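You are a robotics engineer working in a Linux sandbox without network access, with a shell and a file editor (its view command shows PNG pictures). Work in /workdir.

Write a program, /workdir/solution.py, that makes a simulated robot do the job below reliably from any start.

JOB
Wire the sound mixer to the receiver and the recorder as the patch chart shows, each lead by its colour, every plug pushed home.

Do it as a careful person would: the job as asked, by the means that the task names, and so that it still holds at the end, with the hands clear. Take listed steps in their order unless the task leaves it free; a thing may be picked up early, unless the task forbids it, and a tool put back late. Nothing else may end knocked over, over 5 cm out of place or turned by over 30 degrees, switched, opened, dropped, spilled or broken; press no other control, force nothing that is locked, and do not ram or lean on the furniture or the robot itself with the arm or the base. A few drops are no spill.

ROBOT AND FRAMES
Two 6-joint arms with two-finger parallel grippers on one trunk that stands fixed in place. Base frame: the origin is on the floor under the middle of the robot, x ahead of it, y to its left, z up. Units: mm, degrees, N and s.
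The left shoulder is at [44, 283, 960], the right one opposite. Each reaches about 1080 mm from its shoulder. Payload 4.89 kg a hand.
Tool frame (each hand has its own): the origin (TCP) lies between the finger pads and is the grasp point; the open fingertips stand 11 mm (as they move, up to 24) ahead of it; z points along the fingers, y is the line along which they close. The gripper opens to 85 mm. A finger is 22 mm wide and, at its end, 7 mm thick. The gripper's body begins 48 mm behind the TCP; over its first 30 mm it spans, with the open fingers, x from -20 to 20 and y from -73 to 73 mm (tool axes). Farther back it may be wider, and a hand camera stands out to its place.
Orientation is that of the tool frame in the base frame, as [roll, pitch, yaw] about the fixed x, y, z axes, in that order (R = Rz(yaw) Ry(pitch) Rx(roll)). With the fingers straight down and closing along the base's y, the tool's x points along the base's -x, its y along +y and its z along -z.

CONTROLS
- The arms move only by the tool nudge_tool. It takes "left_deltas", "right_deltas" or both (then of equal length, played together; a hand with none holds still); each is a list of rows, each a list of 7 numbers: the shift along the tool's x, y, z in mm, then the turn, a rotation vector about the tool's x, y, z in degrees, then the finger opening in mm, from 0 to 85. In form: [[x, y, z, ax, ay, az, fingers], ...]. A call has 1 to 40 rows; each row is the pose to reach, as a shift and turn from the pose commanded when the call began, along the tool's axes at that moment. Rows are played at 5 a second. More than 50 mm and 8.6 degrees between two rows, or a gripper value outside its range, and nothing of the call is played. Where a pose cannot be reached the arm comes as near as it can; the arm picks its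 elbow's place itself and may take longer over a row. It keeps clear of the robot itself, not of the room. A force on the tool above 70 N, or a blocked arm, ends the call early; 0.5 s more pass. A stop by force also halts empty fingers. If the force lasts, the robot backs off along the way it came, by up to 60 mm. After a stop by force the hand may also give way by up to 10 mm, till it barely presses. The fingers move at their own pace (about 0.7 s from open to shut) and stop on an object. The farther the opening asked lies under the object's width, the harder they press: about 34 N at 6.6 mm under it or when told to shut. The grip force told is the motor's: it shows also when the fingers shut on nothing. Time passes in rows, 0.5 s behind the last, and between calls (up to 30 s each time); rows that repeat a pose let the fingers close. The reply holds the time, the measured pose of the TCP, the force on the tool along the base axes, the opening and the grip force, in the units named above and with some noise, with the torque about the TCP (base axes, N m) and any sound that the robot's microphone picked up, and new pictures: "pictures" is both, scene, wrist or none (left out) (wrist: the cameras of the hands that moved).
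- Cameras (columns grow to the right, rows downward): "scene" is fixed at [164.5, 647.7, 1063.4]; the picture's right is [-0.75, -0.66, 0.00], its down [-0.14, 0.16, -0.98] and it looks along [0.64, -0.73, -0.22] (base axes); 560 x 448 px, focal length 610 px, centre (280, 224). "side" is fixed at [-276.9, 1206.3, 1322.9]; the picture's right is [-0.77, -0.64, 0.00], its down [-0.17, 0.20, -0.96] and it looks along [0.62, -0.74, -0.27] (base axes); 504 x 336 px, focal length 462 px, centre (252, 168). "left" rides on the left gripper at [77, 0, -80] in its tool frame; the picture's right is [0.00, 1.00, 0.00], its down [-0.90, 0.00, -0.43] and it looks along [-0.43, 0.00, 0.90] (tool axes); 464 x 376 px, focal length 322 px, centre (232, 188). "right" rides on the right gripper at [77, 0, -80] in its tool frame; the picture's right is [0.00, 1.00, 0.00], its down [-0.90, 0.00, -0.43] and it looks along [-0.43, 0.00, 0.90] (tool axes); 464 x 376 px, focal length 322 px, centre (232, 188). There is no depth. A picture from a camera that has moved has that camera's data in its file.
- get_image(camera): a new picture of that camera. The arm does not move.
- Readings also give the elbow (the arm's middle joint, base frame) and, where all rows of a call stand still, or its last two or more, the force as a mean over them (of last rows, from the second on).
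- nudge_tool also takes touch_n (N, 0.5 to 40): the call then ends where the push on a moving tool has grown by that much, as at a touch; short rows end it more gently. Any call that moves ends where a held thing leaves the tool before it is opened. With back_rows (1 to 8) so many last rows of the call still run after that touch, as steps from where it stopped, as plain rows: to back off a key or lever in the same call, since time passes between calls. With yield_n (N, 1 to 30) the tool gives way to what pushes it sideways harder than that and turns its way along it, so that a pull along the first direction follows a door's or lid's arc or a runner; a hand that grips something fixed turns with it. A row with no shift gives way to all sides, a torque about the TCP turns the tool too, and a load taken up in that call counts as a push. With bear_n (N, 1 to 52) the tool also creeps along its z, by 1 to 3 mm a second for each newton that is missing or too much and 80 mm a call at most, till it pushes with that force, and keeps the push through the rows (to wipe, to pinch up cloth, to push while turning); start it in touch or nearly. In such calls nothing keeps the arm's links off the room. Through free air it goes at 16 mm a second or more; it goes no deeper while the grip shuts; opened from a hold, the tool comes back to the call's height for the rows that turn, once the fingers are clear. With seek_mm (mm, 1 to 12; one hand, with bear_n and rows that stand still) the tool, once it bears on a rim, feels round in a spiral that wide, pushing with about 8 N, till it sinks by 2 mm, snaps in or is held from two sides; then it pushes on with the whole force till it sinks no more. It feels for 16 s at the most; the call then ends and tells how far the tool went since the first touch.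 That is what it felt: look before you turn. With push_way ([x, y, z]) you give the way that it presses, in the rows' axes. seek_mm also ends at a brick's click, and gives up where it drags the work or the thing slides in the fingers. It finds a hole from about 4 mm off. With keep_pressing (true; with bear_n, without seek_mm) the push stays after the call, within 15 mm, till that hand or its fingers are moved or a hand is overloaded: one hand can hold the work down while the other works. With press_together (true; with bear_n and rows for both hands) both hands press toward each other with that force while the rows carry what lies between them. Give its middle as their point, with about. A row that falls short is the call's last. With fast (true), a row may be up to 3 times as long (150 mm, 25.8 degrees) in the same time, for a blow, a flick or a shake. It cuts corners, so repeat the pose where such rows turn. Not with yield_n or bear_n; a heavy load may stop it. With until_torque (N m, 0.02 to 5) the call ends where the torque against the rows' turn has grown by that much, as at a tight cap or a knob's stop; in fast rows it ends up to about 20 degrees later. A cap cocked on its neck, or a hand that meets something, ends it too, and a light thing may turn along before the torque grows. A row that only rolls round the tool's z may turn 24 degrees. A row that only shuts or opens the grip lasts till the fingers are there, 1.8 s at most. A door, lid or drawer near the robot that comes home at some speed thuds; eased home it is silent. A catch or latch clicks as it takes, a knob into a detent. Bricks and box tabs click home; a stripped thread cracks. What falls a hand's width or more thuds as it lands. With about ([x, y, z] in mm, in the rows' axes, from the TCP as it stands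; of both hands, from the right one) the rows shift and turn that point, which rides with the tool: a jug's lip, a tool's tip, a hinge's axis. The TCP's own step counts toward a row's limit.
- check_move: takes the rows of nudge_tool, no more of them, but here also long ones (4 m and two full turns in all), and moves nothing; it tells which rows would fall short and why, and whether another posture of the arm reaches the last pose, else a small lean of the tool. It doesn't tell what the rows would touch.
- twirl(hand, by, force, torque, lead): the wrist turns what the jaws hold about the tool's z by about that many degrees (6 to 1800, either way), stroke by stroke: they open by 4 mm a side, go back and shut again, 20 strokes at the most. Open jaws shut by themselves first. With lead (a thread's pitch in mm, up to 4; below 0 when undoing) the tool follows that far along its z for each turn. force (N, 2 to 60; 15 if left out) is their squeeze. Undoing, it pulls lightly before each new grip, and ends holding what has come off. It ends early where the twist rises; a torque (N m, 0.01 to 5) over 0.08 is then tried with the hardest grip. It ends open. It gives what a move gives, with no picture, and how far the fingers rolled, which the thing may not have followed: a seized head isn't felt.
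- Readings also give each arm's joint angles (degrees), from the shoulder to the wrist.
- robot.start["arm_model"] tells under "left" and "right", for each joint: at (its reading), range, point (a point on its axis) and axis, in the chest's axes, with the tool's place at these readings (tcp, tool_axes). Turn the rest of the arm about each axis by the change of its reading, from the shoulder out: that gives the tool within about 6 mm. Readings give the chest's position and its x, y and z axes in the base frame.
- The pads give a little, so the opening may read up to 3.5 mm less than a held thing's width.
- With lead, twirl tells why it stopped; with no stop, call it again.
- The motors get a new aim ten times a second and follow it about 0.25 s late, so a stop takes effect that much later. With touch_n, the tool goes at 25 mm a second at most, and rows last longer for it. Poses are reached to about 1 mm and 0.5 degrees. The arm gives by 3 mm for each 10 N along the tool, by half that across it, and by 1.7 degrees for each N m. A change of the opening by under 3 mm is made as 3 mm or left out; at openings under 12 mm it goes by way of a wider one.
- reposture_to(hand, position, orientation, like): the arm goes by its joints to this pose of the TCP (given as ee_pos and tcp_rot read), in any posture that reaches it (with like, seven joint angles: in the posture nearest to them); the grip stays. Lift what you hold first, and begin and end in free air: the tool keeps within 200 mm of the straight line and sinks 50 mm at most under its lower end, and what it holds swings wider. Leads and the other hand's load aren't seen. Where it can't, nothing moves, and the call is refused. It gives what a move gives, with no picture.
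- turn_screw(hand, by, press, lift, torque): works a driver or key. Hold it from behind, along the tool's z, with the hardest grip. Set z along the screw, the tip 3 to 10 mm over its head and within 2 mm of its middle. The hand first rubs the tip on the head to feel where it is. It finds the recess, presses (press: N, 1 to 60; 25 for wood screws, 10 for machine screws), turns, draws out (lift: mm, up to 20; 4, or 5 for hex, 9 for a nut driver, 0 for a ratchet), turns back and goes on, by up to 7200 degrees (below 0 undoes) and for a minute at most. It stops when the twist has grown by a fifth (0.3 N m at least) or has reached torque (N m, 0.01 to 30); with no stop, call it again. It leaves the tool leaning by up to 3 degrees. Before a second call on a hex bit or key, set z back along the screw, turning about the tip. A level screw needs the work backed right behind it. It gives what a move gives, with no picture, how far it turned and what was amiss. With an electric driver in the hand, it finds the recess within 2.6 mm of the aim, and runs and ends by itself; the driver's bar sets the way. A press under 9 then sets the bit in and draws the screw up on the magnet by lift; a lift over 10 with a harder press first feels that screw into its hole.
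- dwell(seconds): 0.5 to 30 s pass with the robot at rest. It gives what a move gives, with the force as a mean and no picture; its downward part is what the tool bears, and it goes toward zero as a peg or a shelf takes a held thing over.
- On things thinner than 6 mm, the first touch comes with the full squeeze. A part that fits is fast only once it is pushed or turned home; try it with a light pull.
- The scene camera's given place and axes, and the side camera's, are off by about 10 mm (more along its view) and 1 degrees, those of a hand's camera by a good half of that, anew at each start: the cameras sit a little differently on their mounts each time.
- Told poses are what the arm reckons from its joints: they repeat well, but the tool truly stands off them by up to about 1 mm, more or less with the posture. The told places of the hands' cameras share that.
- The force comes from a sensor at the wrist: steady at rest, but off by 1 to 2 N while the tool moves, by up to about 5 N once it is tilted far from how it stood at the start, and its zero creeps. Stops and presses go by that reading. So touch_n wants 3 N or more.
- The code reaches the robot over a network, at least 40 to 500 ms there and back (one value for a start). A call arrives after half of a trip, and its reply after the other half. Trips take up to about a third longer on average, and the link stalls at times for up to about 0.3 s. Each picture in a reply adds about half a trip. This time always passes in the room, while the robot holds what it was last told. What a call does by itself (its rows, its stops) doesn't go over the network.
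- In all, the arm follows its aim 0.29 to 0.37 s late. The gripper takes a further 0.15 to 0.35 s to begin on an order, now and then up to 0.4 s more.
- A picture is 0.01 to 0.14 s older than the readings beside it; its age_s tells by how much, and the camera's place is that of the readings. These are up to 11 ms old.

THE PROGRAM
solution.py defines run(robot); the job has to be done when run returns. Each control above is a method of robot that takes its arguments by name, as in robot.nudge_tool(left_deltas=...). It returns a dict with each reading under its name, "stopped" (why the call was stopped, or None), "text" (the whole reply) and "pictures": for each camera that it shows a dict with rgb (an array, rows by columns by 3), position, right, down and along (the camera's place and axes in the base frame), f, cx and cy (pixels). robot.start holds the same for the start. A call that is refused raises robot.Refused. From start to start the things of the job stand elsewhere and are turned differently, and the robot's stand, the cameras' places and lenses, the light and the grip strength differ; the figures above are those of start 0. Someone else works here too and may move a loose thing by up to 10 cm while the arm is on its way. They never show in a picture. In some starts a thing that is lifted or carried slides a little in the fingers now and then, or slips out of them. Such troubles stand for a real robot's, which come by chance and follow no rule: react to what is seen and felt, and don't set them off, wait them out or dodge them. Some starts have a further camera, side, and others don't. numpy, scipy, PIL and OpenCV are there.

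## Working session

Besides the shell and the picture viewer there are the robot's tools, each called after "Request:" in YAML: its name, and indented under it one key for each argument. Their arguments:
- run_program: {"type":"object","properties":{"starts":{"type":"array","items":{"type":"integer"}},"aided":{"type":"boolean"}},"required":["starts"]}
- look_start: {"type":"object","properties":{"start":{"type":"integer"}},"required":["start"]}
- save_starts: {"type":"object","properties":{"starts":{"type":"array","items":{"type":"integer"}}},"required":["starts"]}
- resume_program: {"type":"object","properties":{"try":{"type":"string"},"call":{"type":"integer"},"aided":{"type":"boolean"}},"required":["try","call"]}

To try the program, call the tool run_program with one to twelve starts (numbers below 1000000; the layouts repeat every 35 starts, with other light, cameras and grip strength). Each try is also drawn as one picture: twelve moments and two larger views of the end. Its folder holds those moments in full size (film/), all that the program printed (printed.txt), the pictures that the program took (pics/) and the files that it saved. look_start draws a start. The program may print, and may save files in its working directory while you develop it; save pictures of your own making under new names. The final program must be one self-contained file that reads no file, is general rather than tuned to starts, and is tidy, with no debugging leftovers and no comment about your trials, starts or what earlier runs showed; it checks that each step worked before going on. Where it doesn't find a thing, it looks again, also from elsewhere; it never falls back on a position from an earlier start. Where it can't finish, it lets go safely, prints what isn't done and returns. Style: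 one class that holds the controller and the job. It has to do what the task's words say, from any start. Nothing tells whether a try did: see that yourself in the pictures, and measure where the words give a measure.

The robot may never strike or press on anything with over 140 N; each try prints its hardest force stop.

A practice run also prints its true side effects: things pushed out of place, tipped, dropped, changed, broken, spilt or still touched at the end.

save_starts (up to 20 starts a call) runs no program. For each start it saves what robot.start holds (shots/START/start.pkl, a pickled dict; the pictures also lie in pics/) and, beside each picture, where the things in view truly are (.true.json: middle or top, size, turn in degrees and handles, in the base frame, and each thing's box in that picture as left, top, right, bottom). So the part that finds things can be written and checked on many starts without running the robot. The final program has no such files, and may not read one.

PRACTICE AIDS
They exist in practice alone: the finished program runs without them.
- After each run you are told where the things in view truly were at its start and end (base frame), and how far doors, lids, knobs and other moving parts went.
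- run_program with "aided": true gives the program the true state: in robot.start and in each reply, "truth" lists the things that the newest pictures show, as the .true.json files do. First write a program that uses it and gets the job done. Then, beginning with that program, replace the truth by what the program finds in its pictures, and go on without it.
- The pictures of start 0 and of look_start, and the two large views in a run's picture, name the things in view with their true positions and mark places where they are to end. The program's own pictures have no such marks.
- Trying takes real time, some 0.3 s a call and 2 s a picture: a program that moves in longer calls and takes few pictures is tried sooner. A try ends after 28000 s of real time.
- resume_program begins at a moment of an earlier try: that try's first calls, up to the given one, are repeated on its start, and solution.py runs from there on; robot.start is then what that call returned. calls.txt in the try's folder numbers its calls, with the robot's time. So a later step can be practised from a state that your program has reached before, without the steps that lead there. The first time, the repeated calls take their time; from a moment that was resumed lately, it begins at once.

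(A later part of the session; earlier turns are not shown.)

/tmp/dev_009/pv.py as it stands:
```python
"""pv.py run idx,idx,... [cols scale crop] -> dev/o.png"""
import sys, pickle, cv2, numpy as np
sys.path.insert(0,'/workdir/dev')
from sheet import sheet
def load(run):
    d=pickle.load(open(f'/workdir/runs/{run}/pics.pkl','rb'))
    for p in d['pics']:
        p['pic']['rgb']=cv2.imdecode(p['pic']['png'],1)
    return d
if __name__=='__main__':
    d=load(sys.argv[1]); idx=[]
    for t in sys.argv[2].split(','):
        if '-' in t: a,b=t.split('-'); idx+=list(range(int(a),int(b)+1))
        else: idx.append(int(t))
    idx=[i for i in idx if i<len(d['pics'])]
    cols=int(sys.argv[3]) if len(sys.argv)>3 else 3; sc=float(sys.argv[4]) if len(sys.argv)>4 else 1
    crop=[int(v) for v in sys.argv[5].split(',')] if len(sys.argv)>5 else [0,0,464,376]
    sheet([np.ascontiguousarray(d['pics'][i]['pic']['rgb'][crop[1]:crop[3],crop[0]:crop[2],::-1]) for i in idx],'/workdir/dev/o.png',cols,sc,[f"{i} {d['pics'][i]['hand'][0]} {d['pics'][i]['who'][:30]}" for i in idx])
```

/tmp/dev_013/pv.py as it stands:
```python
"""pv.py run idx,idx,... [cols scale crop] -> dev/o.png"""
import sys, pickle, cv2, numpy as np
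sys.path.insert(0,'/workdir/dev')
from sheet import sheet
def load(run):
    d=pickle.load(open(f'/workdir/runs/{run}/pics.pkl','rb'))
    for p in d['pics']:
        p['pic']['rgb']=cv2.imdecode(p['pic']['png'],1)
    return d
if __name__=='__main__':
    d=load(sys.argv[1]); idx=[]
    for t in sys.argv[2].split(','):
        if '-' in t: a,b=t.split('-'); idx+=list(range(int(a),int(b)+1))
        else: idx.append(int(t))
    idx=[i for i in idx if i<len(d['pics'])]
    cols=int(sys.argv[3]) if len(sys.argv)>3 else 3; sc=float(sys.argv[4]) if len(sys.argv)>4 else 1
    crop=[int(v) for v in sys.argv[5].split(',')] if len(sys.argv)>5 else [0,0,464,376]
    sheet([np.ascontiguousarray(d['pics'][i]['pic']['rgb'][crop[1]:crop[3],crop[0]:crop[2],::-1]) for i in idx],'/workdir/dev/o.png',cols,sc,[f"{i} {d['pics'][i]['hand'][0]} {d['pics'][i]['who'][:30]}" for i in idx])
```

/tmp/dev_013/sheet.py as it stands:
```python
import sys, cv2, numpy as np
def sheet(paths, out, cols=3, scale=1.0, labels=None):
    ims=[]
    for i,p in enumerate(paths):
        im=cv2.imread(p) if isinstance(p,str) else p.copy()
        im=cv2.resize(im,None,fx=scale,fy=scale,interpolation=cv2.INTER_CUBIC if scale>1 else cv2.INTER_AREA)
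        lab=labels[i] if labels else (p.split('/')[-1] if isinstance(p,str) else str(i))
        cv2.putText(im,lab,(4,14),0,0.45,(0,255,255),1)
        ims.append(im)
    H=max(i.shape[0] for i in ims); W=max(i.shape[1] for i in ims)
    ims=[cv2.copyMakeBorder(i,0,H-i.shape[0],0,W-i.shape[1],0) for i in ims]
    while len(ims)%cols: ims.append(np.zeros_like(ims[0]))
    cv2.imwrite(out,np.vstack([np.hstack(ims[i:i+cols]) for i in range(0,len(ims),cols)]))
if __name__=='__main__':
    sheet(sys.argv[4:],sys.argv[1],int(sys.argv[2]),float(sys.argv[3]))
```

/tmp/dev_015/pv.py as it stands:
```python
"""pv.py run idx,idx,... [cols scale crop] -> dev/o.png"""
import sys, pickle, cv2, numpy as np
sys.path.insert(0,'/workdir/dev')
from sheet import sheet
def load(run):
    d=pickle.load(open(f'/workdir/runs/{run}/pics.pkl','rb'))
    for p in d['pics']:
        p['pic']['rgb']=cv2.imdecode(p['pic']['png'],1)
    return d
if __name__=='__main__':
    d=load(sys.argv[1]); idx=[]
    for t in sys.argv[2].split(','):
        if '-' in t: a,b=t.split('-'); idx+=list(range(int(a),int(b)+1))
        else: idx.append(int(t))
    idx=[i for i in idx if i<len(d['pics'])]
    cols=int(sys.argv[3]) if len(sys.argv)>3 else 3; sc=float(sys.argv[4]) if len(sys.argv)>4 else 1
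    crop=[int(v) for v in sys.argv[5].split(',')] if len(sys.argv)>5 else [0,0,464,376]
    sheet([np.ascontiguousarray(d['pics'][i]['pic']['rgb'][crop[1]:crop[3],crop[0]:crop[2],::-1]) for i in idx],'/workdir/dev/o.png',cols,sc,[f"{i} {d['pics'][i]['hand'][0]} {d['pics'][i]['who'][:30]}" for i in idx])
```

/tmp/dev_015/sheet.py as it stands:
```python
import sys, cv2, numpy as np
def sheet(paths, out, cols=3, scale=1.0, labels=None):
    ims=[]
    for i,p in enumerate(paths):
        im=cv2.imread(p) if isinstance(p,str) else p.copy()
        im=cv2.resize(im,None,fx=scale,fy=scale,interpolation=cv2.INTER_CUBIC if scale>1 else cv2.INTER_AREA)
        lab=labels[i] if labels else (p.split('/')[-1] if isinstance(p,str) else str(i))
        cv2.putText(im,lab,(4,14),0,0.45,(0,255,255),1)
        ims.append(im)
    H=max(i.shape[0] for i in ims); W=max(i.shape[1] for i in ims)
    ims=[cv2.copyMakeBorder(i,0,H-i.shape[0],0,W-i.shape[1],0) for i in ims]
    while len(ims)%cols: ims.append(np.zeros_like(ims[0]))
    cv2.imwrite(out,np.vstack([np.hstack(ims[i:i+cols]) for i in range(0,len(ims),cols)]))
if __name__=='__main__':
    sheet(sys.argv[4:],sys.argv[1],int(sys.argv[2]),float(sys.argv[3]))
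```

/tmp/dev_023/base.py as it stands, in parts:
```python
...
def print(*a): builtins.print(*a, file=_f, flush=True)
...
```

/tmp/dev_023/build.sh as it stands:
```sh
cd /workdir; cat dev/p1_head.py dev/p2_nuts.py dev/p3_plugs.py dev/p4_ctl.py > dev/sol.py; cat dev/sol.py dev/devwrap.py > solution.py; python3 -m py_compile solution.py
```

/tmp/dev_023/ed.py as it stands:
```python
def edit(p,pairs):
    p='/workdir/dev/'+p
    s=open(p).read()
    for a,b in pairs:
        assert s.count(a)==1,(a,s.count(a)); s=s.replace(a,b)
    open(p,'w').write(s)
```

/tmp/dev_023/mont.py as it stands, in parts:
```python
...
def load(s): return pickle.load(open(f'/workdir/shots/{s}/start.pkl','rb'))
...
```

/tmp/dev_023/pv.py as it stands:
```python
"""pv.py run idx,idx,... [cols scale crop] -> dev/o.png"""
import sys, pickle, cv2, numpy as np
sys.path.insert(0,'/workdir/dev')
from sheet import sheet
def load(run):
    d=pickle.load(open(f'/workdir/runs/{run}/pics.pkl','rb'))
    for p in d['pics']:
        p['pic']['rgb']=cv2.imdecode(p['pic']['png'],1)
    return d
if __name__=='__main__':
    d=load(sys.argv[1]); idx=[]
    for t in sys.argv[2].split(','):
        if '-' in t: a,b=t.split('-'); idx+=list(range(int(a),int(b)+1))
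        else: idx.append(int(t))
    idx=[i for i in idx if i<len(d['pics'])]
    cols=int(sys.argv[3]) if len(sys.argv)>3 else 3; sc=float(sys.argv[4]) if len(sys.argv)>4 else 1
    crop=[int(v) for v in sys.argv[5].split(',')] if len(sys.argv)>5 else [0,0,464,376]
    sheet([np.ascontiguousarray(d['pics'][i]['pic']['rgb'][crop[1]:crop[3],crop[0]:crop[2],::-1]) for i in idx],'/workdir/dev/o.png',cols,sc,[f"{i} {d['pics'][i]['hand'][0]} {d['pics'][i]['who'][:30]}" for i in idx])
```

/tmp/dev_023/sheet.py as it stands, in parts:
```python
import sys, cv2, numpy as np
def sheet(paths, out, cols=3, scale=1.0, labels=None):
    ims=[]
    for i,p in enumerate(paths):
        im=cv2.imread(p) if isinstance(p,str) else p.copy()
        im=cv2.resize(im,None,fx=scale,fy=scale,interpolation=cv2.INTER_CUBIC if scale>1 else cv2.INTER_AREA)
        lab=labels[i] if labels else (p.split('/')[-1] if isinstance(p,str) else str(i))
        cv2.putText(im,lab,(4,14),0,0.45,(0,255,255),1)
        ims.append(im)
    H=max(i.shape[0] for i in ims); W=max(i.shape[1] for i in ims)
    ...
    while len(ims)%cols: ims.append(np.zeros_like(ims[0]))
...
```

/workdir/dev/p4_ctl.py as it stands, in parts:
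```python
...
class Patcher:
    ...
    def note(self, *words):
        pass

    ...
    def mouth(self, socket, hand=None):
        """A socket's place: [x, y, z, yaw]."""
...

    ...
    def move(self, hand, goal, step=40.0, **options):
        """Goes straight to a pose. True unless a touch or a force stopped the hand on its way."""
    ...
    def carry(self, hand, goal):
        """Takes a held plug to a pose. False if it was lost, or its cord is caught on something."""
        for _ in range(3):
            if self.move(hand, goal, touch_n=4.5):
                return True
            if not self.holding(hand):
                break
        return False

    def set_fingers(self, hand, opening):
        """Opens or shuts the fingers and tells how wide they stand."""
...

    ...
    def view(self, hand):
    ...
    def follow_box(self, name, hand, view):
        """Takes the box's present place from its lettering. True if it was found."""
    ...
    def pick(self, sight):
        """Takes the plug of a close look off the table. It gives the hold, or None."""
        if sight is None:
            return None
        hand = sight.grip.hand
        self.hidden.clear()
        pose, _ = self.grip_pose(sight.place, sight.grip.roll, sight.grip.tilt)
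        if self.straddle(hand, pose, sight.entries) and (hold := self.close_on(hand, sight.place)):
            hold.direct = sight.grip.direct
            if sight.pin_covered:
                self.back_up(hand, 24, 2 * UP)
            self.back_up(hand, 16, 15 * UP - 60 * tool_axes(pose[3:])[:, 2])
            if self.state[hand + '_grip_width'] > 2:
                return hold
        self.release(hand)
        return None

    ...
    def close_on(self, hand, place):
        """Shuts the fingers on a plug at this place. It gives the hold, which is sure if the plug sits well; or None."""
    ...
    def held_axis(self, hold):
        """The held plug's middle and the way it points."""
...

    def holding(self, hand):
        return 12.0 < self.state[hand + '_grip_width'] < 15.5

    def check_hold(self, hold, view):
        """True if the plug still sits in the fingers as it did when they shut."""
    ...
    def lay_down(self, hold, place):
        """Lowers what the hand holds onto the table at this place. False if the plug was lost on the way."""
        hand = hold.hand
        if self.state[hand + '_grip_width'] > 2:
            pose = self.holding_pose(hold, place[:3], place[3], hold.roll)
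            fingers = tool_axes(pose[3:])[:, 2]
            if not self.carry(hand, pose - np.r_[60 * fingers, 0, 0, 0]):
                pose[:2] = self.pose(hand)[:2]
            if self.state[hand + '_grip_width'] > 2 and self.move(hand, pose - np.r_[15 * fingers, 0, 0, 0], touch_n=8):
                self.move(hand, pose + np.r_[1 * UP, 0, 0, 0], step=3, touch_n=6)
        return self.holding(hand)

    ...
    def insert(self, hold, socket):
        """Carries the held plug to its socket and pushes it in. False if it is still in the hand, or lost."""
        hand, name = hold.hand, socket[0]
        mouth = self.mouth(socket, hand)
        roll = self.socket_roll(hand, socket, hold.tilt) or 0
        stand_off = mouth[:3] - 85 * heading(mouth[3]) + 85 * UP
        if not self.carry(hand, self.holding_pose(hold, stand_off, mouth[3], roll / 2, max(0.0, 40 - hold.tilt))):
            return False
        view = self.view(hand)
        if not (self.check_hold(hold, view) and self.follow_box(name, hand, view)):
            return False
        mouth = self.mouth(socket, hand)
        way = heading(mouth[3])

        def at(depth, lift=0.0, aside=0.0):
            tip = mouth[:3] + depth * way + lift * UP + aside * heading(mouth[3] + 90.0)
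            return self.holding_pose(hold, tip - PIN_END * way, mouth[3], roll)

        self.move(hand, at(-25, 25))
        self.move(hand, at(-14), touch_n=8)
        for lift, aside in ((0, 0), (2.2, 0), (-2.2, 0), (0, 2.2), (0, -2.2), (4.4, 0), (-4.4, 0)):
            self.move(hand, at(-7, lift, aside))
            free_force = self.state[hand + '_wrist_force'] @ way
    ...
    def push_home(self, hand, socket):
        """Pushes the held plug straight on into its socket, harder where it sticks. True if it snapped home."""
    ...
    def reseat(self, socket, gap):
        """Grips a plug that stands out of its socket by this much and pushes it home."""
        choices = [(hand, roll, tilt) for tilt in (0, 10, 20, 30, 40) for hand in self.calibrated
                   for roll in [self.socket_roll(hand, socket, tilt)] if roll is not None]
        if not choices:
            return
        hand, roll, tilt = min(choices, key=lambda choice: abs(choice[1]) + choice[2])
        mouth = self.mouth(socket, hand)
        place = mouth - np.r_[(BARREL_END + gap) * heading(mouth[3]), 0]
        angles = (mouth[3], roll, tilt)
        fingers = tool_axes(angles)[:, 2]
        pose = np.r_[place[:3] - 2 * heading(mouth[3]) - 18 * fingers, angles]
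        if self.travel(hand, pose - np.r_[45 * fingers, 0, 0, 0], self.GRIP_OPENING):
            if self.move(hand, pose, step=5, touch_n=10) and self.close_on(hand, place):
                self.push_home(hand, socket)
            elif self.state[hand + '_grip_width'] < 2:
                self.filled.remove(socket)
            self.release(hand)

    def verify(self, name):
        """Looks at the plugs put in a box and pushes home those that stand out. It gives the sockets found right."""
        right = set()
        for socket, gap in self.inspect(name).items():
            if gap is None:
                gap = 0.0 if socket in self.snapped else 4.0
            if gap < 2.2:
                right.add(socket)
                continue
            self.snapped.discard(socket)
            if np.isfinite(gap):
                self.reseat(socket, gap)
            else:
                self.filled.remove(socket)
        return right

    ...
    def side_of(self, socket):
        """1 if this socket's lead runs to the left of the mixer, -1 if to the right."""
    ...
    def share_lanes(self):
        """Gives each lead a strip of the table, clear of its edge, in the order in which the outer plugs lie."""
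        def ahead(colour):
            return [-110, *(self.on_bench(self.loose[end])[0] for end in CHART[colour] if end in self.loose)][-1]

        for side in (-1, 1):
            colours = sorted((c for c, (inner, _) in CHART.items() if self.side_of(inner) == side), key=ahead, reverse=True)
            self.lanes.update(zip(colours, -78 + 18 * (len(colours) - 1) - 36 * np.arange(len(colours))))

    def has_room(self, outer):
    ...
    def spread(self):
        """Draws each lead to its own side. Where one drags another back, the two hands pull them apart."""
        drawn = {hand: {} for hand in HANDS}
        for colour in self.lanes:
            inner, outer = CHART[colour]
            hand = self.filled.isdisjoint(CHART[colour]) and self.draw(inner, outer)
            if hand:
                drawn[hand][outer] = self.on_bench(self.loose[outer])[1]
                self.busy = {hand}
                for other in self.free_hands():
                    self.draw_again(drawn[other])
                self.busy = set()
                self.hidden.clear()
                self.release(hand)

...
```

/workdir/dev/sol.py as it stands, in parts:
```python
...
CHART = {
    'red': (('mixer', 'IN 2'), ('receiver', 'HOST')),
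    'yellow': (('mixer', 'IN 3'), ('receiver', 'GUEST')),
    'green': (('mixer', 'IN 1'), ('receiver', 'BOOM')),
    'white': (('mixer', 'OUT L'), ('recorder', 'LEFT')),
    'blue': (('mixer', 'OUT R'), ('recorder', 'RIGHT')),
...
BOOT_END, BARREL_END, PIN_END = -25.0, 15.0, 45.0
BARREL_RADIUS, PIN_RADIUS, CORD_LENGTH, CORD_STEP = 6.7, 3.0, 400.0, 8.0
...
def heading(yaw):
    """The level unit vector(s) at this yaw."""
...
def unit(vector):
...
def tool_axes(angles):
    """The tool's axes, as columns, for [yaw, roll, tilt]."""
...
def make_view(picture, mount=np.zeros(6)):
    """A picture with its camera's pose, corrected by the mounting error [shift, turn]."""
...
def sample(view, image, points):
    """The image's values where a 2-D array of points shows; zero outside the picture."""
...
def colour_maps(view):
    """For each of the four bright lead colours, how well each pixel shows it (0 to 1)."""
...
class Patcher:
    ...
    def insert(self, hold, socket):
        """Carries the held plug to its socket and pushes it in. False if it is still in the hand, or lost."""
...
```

View /workdir/runs/024_start253/film.png

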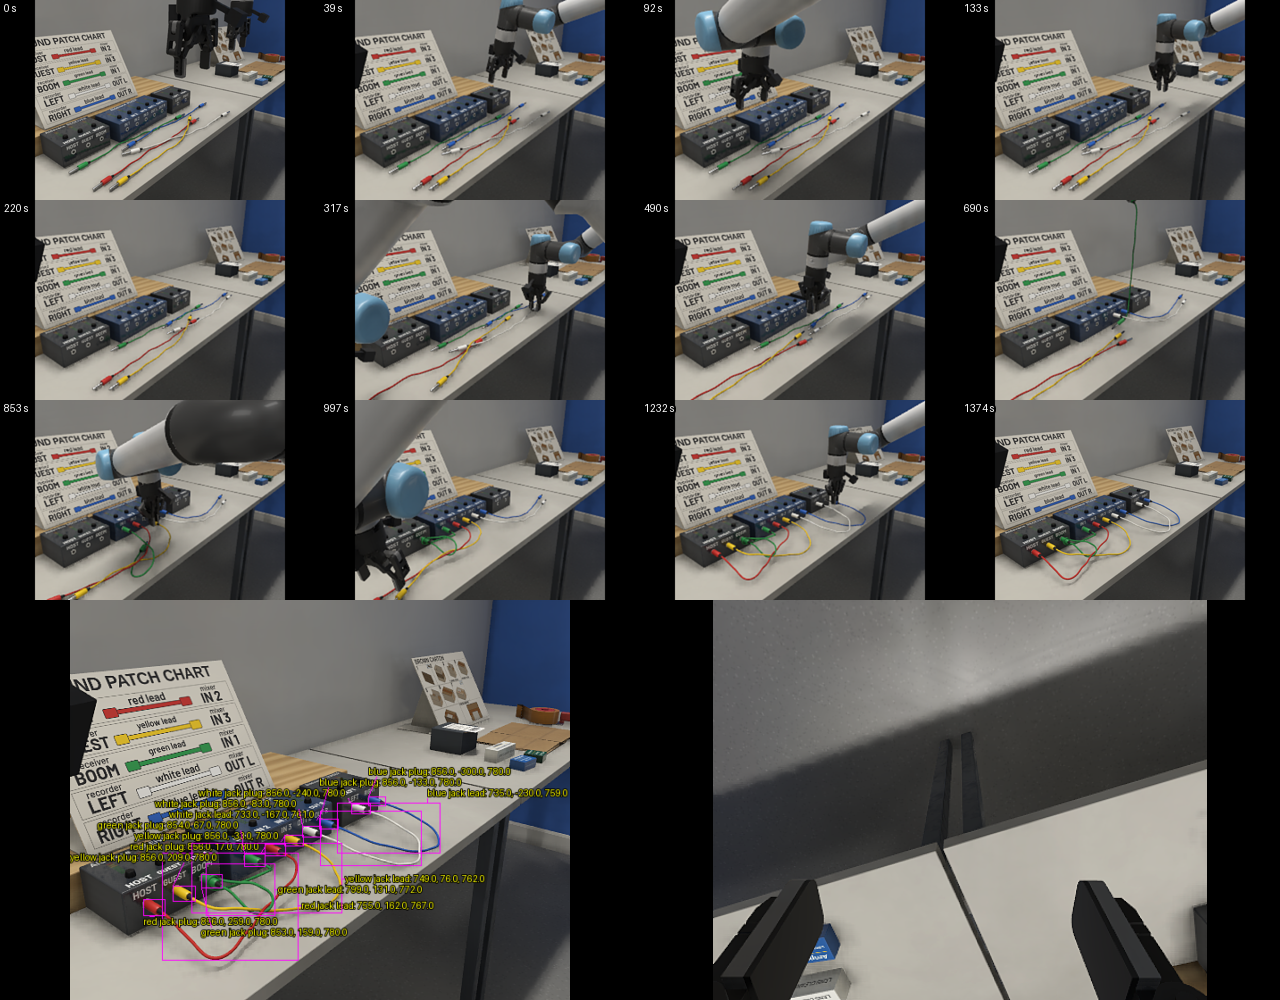

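```bash
cd /workdir && python3 dev/pv.py 024_start253 56,57,58,72,73,74,75,97,98,104,105,106 4 1; grep -A16 "^279 \|^369 " runs/024_start253/log.txt | cut -c1-200 | grep -v "^# \(box\|hold\)"; grep -A12 "^501 " runs/024_start253/log.txt | cut -c1-200
```

```text
279 720.0 r insert<connect<wire [811.9  58.4 797.5   3.7   7.9   0. ] F [-5.1 -3.5  2.5] w 14.0   
# entered 12.089022629042658
280 725.7 r push_home<insert [846.1  64.7 796.6   2.9   8.3  -0.9] F [-2.8 -1.1  0. ] w 14.4 TOUCH  
# pushed False 34.546257849706436
281 727.7 r push_home<insert [846.4  64.8 796.6   2.    8.   -1. ] F [-10.1  -6.9   3.8] w 14.0 TOUCH  
# pushed False 0.3060459728070314
282 729.6 r insert<connect [844.   64.  796.6   2.9   8.1  -0.6] F [9.2 0.4 0.8] w 14.4   
# pull 9.665693130694946
283 732.2 r set_fingers<release<insert<connect [844.   64.1 796.6   3.    8.1  -0.6] F [-0.4 -0.7 -0.1] w 22.8   
284 733.4 r release<insert [839.1  59.  830.8   3.4   8.2  -1.3] F [-1.  -0.9  0.1] w 22.8   
285 734.8 r travel [839.1  59.3 865.2   3.3   8.2  -1.3] F [-0.2 -0.9  0.1] w 22.8   
286 737.0 r travel<look [779.1 -59.4 919.2   4.2  -0.2  28.2] F [ 0.6 -0.2 -1.5] w 85.2   
287 738.4 r view<look<inspect [779.1 -59.2 918.9   4.2  -0.2  28.1] F [ 0.4 -0.3 -1.5] w 85.2  PIC58 
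# gaps {('mixer', 'IN 1'): 0.7999999999999972, ('mixer', 'OUT R'): -0.40000000000000213, ('mixer', 'OUT L'): -0.8000000000000007}
288 743.3 r park<travel [ 482.6 -573.6 1047.8  -19.9    0.5    0.2] F [-0.5 -0.2  0.3] w 85.2   
289 748.1 l travel<look [751.7 -44.1 864.9 -88.6  -0.2 -12.2] F [ 1.4  1.  -1.1] w 85.2   
--
369 942.8 l insert<connect<wire [826.2 159.8 798.   -0.1   0.1  -0.3] F [-5.2  0.9 -1.3] w 14.0   
# entered 11.911142436320159
370 947.0 l push_home<insert [845.7 159.  797.6  -0.    0.2  -0.9] F [-4.5 -0.9 -0.3] w 14.0 TOUCH  
# pushed False 19.498836603186096
371 949.7 l push_home<insert [845.8 158.9 797.8  -0.1   0.6  -1.6] F [-7.2  0.2  2.2] w 14.0 TOUCH  
# pushed False 0.09985696319255032
372 951.8 l insert<connect [844.6 159.1 797.6  -0.    0.6  -1.1] F [ 9.7  0.1 -0.6] w 14.0   
# pull 9.599847258787676
373 954.2 l set_fingers<release<insert<connect [844.5 159.3 797.5  -0.    0.6  -1.1] F [-0.3  1.4 -1. ] w 22.4   
374 955.6 l release<insert [839.3 159.1 831.7  -0.    0.7  -1.6] F [ 0.2  1.4 -0.9] w 22.4   
375 956.9 l travel [839.3 158.9 865.8  -0.    0.6  -1.5] F [ 0.6  0.3 -0.2] w 22.4   
376 958.8 l travel<look [786.1 159.1 919.1   0.1  -0.1  27.9] F [ 1.6 -1.   1.7] w 85.2   
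377 960.1 l view<look<inspect [785.9 159.  919.2   0.1  -0.1  27.8] F [ 1.7 -1.6  2.1] w 85.2  PIC74 
# gaps {('receiver', 'BOOM'): 4.799999999999997}
378 962.4 l travel<reseat [840.1 159.5 865.3   0.5   0.2   0. ] F [ 1.   0.3 -0.3] w 22.4   
379 964.4 l travel<reseat [839.9 159.8 844.4   0.5   0.1   0.1] F [ 0.9 -0.6 -0.7] w 22.4   
501 1268.8 l set_fingers<close_on<reseat<verify [841.1 160.2 798.2   0.2   0.1   0.3] F [1.9 0.5 0. ] w 14.8   
502 1270.1 l view<close_on<reseat [841.1 160.2 798.2   0.2   0.1   0.4] F [2.  0.6 0. ] w 14.4  PIC98 
# closed -0.40000000000000036 namespace(hand='left', middle=array([-1.5, -0. , 17.5]), roll=np.float64(0.09999756306805506), tilt=np.float64(0.40000060921582303), taken_at=array([842.7, 160.1, 780.7, 
503 1273.2 l push_home<reseat [849.  159.7 797.5   0.    0.1   0.1] F [ 1.   0.7 -1.2] w 16.8 TOUCH  
# pushed False 7.898225916972126
504 1275.3 l set_fingers<release<reseat<verify [849.4 160.1 798.5   0.1   0.    0. ] F [-0.9 -2.2 -0.4] w 22.0   
505 1276.6 l release<reseat [846.4 160.2 833.2   0.1   0.1   0.2] F [1.9 0.5 0.2] w 21.6   
506 1277.9 l park [846.6 160.1 866.    0.1   0.1   0.1] F [ 0.7  0.  -0.2] w 21.6   
507 1282.0 l park<travel [ 483.9  574.6 1050.5   19.6    0.     0.1] F [1.6 0.1 0.3] w 85.2   
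508 1285.5 r travel<look [ 786.3 -269.6  919.1   -0.1    0.1   27.9] F [-0.3  0.  -1. ] w 85.2   
509 1286.8 r view<look<inspect [ 786.5 -269.7  919.2   -0.1    0.2   28. ] F [-0.1 -0.2 -1.1] w 85.2  PIC99 
# box recorder [ 861.2 -269.2   -0.1] 0.95
# gaps {('recorder', 'RIGHT'): 0.0, ('recorder', 'LEFT'): -0.40000000000000213}
```

View /workdir/dev/o.png

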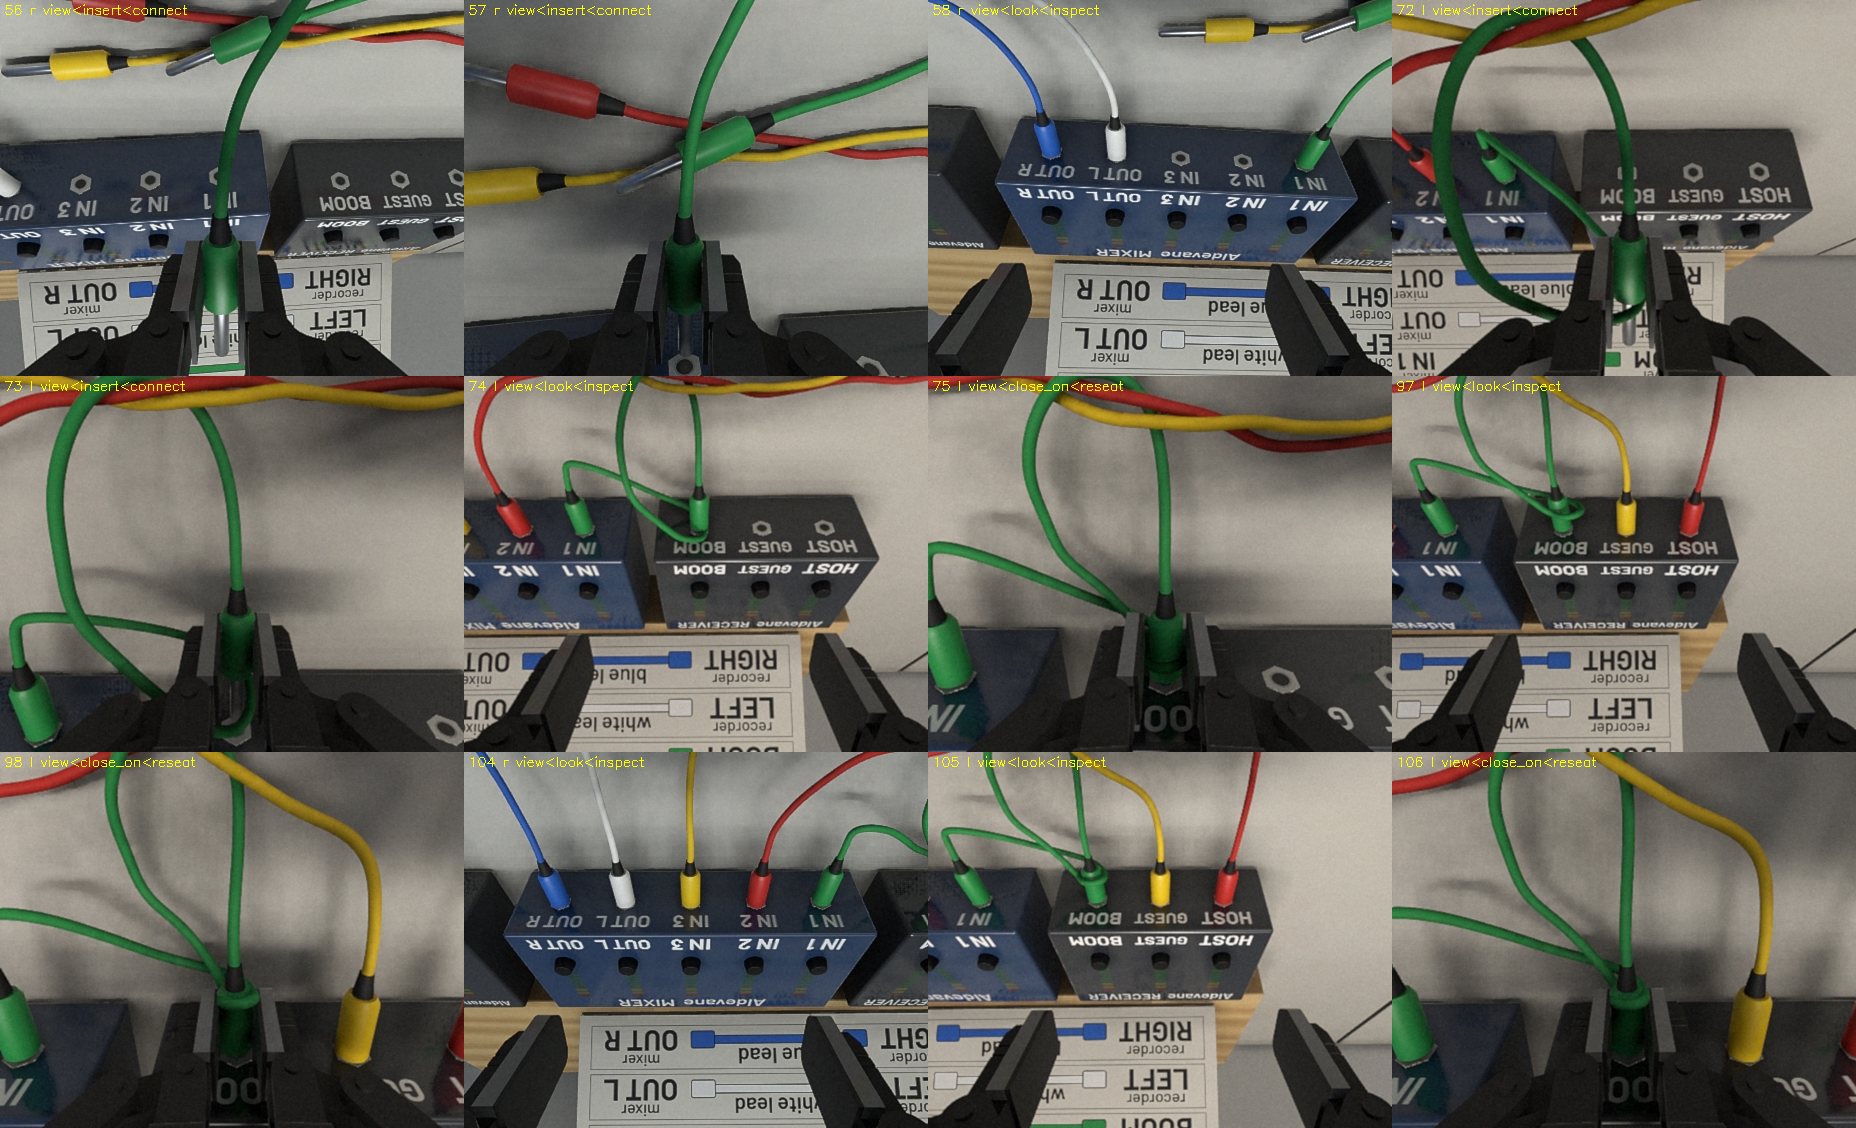

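```bash
cd /workdir && python3 dev/pv.py 024_start253 21,22,27,28,29,33,52,69,70 3 1; grep -A14 "PIC27 " runs/024_start253/log.txt | cut -c1-260;  grep -A14 "PIC28 " runs/024_start253/log.txt | cut -c1-260
```

```text
91 228.1 l view<look<close_up [807.3 305.5 828.2 113.2   0.  -12. ] F [-0.3  0.   0.2] w 85.2  PIC27 
# spotted []
92 229.9 l travel [806.9 305.3 865.2 113.2   0.  -12. ] F [ 0.4 -0.6  0.8] w 85.2   
93 234.0 l travel<look [763.8 255.6 975.3   0.9   0.  -10.1] F [ 0.3  1.1 -1.1] w 85.2   
94 235.3 l view<look<survey [763.9 255.7 975.4   1.1  -0.1 -10. ] F [ 0.2  1.1 -1.1] w 85.2  PIC28 
# spotted [('yellow', [690.6, 230.9, 747.4, 91.5], 0.79), ('red', [723.6, 256.7, 747.4, 93.0], 0.73), ('green', [823.3, 108.0, 747.4, 86.5], 0.66)]
95 240.2 l travel<look [792.1 151.4 865.7 111.3 -10.1 -12.1] F [ 0.6 -0.8  1.2] w 85.2   
96 242.9 l travel<look [791.6 152.2 826.6 111.7 -10.1 -12.1] F [ 0.8 -0.7  0.7] w 85.2   
97 244.2 l view<look<close_up [791.6 152.3 826.8 111.7 -10.1 -12.1] F [ 0.7 -0.4  0.9] w 85.2  PIC29 
# spotted [('green', [823.7, 110.6, 747.4, 87.5], 0.86)]
98 246.1 l travel [791.6 151.7 864.5 111.7 -10.1 -12.1] F [ 1.2 -0.2  0.7] w 85.2   
99 248.2 l travel<look [721.6 308.5 867.   92.8  -0.2 -11.9] F [-0.1  0.   0.6] w 85.2   
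100 250.9 l travel<look [721.5 308.6 827.8  92.8   0.4 -12.1] F [ 0.7 -0.1  0.8] w 85.2   
101 252.1 l view<look<close_up [721.5 308.6 827.8  92.8   0.4 -12.1] F [ 0.5 -0.1  0.7] w 85.2  PIC30 
# spotted [('yellow', [691.0, 230.4, 747.4, 91.0], 0.91), ('red', [724.2, 256.1, 747.4, 94.0], 0.82)]
94 235.3 l view<look<survey [763.9 255.7 975.4   1.1  -0.1 -10. ] F [ 0.2  1.1 -1.1] w 85.2  PIC28 
# spotted [('yellow', [690.6, 230.9, 747.4, 91.5], 0.79), ('red', [723.6, 256.7, 747.4, 93.0], 0.73), ('green', [823.3, 108.0, 747.4, 86.5], 0.66)]
95 240.2 l travel<look [792.1 151.4 865.7 111.3 -10.1 -12.1] F [ 0.6 -0.8  1.2] w 85.2   
96 242.9 l travel<look [791.6 152.2 826.6 111.7 -10.1 -12.1] F [ 0.8 -0.7  0.7] w 85.2   
97 244.2 l view<look<close_up [791.6 152.3 826.8 111.7 -10.1 -12.1] F [ 0.7 -0.4  0.9] w 85.2  PIC29 
# spotted [('green', [823.7, 110.6, 747.4, 87.5], 0.86)]
98 246.1 l travel [791.6 151.7 864.5 111.7 -10.1 -12.1] F [ 1.2 -0.2  0.7] w 85.2   
99 248.2 l travel<look [721.6 308.5 867.   92.8  -0.2 -11.9] F [-0.1  0.   0.6] w 85.2   
100 250.9 l travel<look [721.5 308.6 827.8  92.8   0.4 -12.1] F [ 0.7 -0.1  0.8] w 85.2   
101 252.1 l view<look<close_up [721.5 308.6 827.8  92.8   0.4 -12.1] F [ 0.5 -0.1  0.7] w 85.2  PIC30 
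# spotted [('yellow', [691.0, 230.4, 747.4, 91.0], 0.91), ('red', [724.2, 256.1, 747.4, 94.0], 0.82)]
# pick ('receiver', 'HOST') [724.2 256.1 747.4  94. ] namespace(hand='left', roll=0, tilt=0, cost=np.float64(0.0), place=array([724.2, 256.1, 747.4,  94. ]), direct=True) [0, 0, 0]
102 254.1 l travel [720.9 308.7 864.9  92.8   0.3 -12. ] F [ 0.2 -0.5  0.3] w 85.2   
103 255.6 l travel<land [724.5 255.2 866.1  94.3   0.1   0.2] F [0.  0.8 0.2] w 22.0   
104 257.7 l travel<land [724.8 255.5 839.8  93.8  -0.2  -0.2] F [ 1.1  0.7 -0.1] w 22.0   
```

View /workdir/dev/o.png

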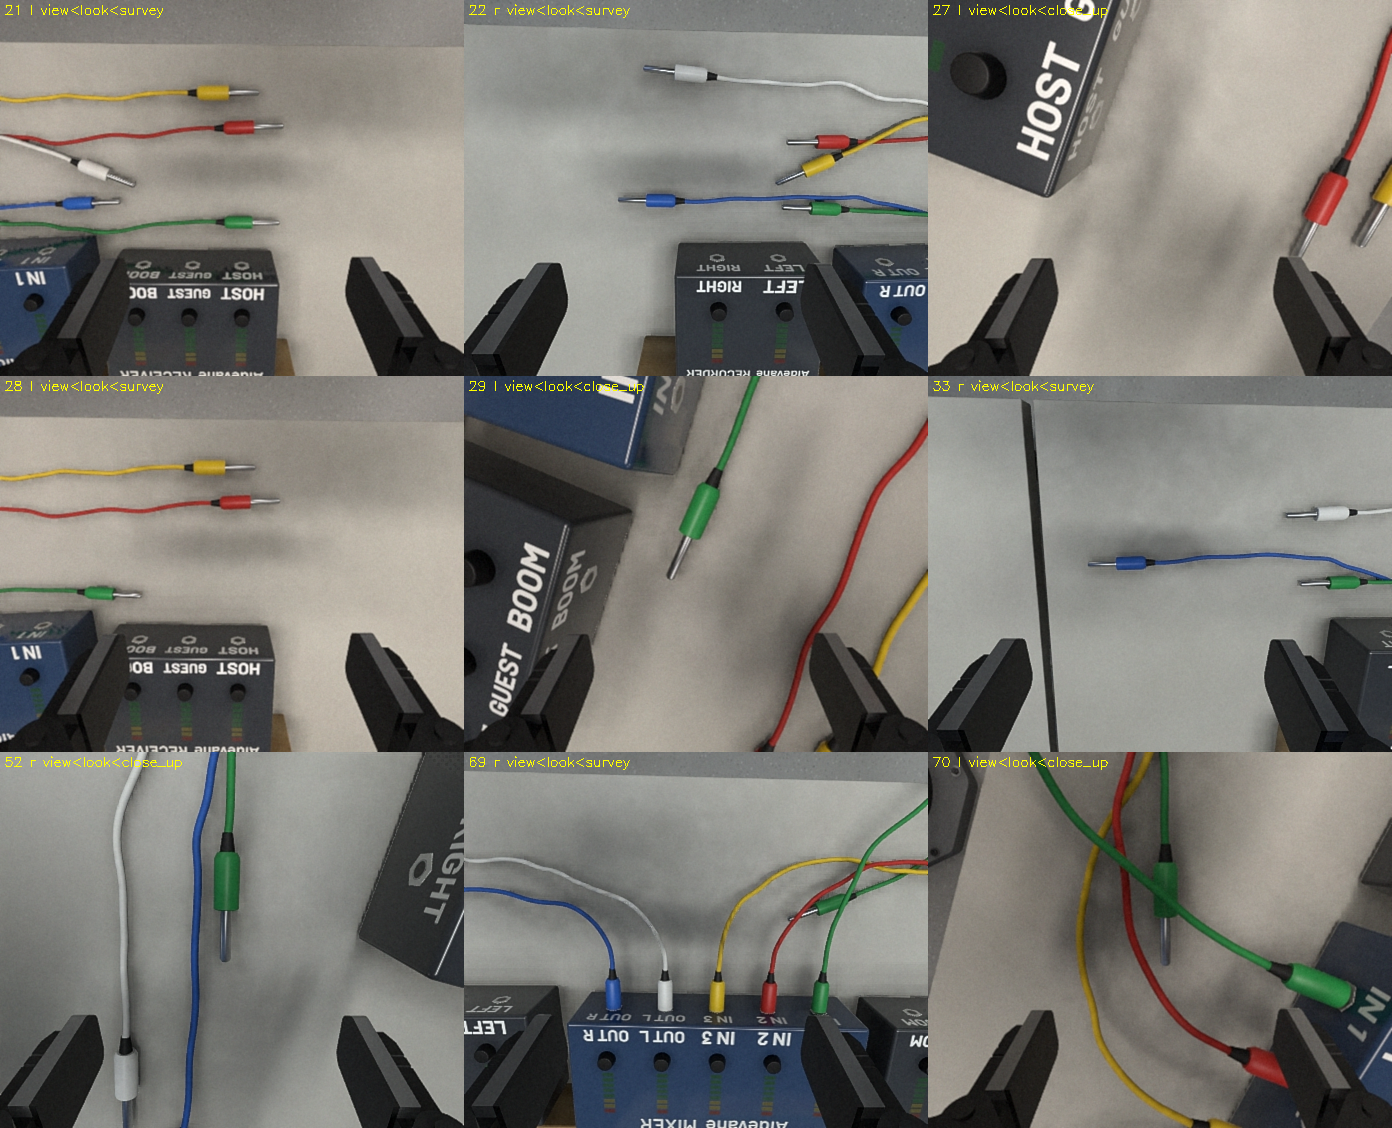

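```bash
cd /workdir && cat > dev/pincord.py <<'E'
import sys,glob,pickle,cv2,numpy as np
sys.path.insert(0,'dev')
import sol as S
from sheet import sheet
out=[]
for d in sorted(sum([glob.glob(f'runs/{p}*') for p in sys.argv[1:]],[])):
    try: D=pickle.load(open(d+'/pics.pkl','rb'))
    except Exception: continue
    for i,p in enumerate(D['pics']):
        if 'insert' not in p['who'] or not p.get('hold') or not 12<p['width']<15.5: continue
        pic=dict(p['pic']); pic['rgb']=cv2.imdecode(pic['png'],1)
        v=S.make_view(pic,p['mount']); h=p['hold']; ax=S.tool_axes(p['pose'][3:])
        mid=p['pose'][:3]+ax@h['middle']; way=ax@S.tool_axes((0,0,h['tilt']))[0]
        across=S.unit(np.cross(way,v.eye-mid)); up=np.cross(across,way)
        along=np.arange(22.,45.,1.)
        pts=mid+along[:,None,None]*way+np.array([-2.,-1,0,1,2])[None,:,None]*across+1.5*up*np.sign(up@(v.eye-mid))
        m=S.colour_maps(v); c=np.max(list(m.values()),0)
        val=S.sample(v,c,pts)
        score=np.convolve(val.mean(1),np.ones(3)/3,'valid').max()
        out.append((score,d[5:],i,round(p['pose'][5]-h['tilt']),pic['rgb'][180:376,132:332,::-1].copy()))
out.sort(key=lambda o:-o[0])
print(len(out),np.percentile([o[0] for o in out],[50,80,90,95,99]))
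for o in out[:30]: print(round(float(o[0]),2),o[1:4])
sheet([o[4] for o in out[:24]],'dev/o.png',8,1.1,[f'{o[0]:.2f} {o[1][4:]} {o[2]}' for o in out[:24]])
E
python3 dev/pincord.py 014 015 016 023 024
```

```text
1213 [0.         0.0458441  0.09655657 0.14083716 0.37354065]
1.0 ('014_start36', 27, 0)
1.0 ('014_start43', 54, 10)
0.98 ('023_start211', 30, 0)
0.97 ('014_start36', 26, 21)
0.97 ('015_start78', 74, 0)
0.93 ('023_start211', 25, 30)
0.91 ('014_start36', 22, 30)
0.81 ('023_start211', 29, 20)
0.7 ('015_start78', 73, 40)
0.62 ('024_start253', 72, 40)
0.54 ('015_start78', 66, 0)
0.42 ('014_start63', 82, 0)
0.37 ('023_start214', 188, 0)
0.37 ('016_start80', 58, 0)
0.32 ('023_start220', 58, 0)
0.25 ('023_start210', 47, 0)
0.25 ('016_start137', 46, 0)
0.25 ('023_start214', 360, 0)
0.24 ('016_start100', 60, 0)
0.24 ('023_start221', 47, 0)
0.23 ('024_start261', 65, 0)
0.23 ('024_start261', 61, 0)
0.23 ('016_start80', 57, 30)
0.23 ('023_start220', 53, 0)
0.22 ('016_start100', 56, 0)
0.22 ('016_start137', 54, 0)
0.22 ('016_start137', 62, 0)
0.21 ('016_start191', 61, 0)
0.2 ('024_start279', 57, 40)
0.2 ('016_start100', 64, 0)
```

View /workdir/dev/o.png

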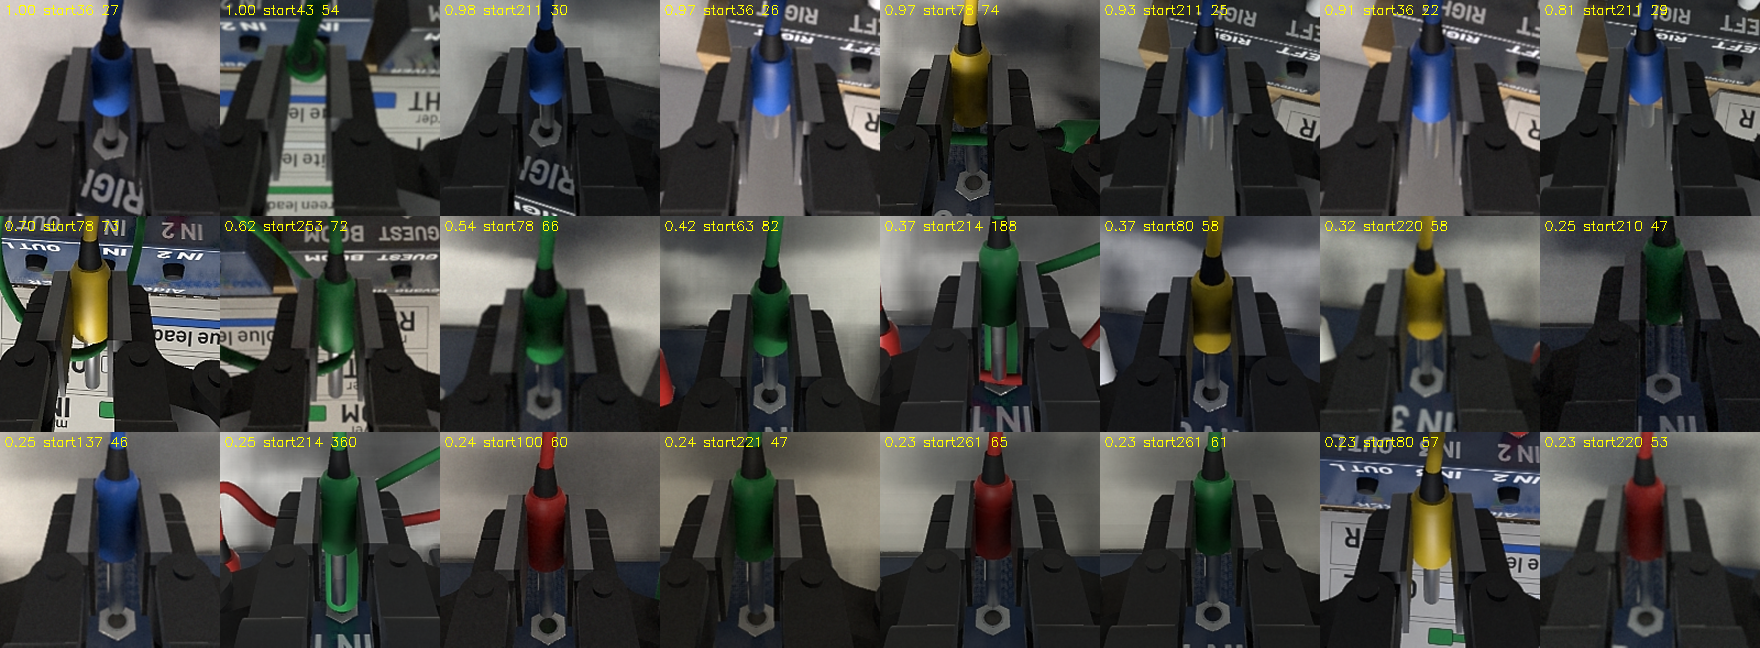

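```bash
cd /workdir && cat >> dev/p3_plugs.py <<'E'


def cord_on_pin(view, middle, way):
    """How plainly a coloured cord lies across the pin of a plug with this middle and axis (0 to 1)."""
    ray = unit(middle + BARREL_END * way - view.eye)
    across = unit(np.cross(way, ray))
    hidden = BARREL_RADIUS * abs(way @ ray) / np.linalg.norm(np.cross(way, ray))
    along = np.arange(min(BARREL_END + hidden + 3, PIN_END - 4), PIN_END)
    points = middle + along[:, None, None] * way + np.arange(-2.0, 2.1)[:, None] * across
    coloured = sample(view, np.max(list(colour_maps(view).values()), axis=0), points)
    return float(np.convolve(coloured.mean(1), np.ones(3) / 3, 'valid').max())
E
python3 - <<'E'
import sys; sys.path.insert(0,'dev')
from ed import edit
edit('p4_ctl.py',[
('''        if not (self.check_hold(hold, view) and self.follow_box(name, hand, view)):
            return False
''','''        if not (self.check_hold(hold, view) and self.follow_box(name, hand, view)):
            return False
        if self.tries[socket] < 6 and cord_on_pin(view, *self.held_axis(hold)) > 0.45:
            self.note('cord on pin')
            return False
'''),
('''            if not self.holding(hand):
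                break
        return False

    def inspect''','''            if self.empty(hand):
                break
        return False

    def inspect'''),
('''    def holding(self, hand):
        return''','''    def empty(self, hand):
        return self.state[hand + '_grip_width'] < 2.0

    def holding(self, hand):
        """True if the fingers stand as wide as one plug's barrel."""
        return'''),
('''            if self.state[hand + '_grip_width'] > 2:
                return hold''','''            if not self.empty(hand):
                return hold'''),
('''        if self.state[hand + '_grip_width'] > 2:
            pose = self.holding_pose''','''        if not self.empty(hand):
            pose = self.holding_pose'''),
('''            if self.state[hand + '_grip_width'] > 2 and self.move(''','''            if not self.empty(hand) and self.move('''),
('''            if self.move(hand, pose, step=5, touch_n=10) and self.close_on(hand, place):
                self.push_home(hand, socket)
            elif self.state[hand + '_grip_width'] < 2:
                self.filled.remove(socket)
''','''            if self.move(hand, pose, step=5, touch_n=10):
                self.set_fingers(hand, 0.0)
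                if self.empty(hand):
                    self.filled.remove(socket)
                else:
                    self.push_home(hand, socket)
'''),
('''        place = mouth - np.r_[(BARREL_END + gap) * heading(mouth[3]), 0]
        angles = (mouth[3], roll, tilt)
        fingers = tool_axes(angles)[:, 2]
        pose = np.r_[place[:3] - 2 * heading(mouth[3]) - 18 * fingers, angles]
''','''        angles = (mouth[3], roll, tilt)
        fingers = tool_axes(angles)[:, 2]
        pose = np.r_[mouth[:3] - (BARREL_END + gap + 2) * heading(mouth[3]) - 18 * fingers, angles]
'''),
('''            if gap < 2.2:
''','''            if gap < (2.2 if socket in self.snapped else 0.3):
'''),
('''        for side in (-1, 1):
            colours = sorted((c for c, (inner, _) in CHART.items() if self.side_of(inner) == side), key=ahead, reverse=True)
            self.lanes.update(zip(colours, -78 + 18 * (len(colours) - 1) - 36 * np.arange(len(colours))))
''','''        colours = sorted(CHART, key=ahead, reverse=True)
        for colour in colours:
            fellows = [other for other in colours if self.side_of(CHART[other][0]) == self.side_of(CHART[colour][0])]
            self.lanes[colour] = -78 + 18 * (len(fellows) - 1) - 36 * fellows.index(colour)
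'''),
('''        """Draws each lead to its own side. Where one drags another back, the two hands pull them apart."""''',
'''        """Draws each lead to its own side, the hindmost first. Where one drags another back, both hands pull them apart."""'''),
])
E
bash dev/build.sh; sed -i 's/^        score=np.convolve.*/        score=S.cord_on_pin(v,mid,way)/' dev/pincord.py; python3 dev/pincord.py 014 015 016 023 024 | head -14
```

```text
1213 [0.         0.03768738 0.08834845 0.12667178 0.22480119]
0.97 ('015_start78', 74, 0)
0.69 ('015_start78', 73, 40)
0.65 ('024_start253', 72, 40)
0.38 ('014_start43', 54, 10)
0.38 ('023_start211', 25, 30)
0.36 ('023_start214', 188, 0)
0.36 ('014_start36', 22, 30)
0.25 ('023_start210', 47, 0)
0.24 ('016_start137', 46, 0)
0.24 ('016_start100', 60, 0)
0.23 ('024_start261', 61, 0)
0.23 ('023_start220', 53, 0)
0.23 ('023_start214', 360, 0)
```

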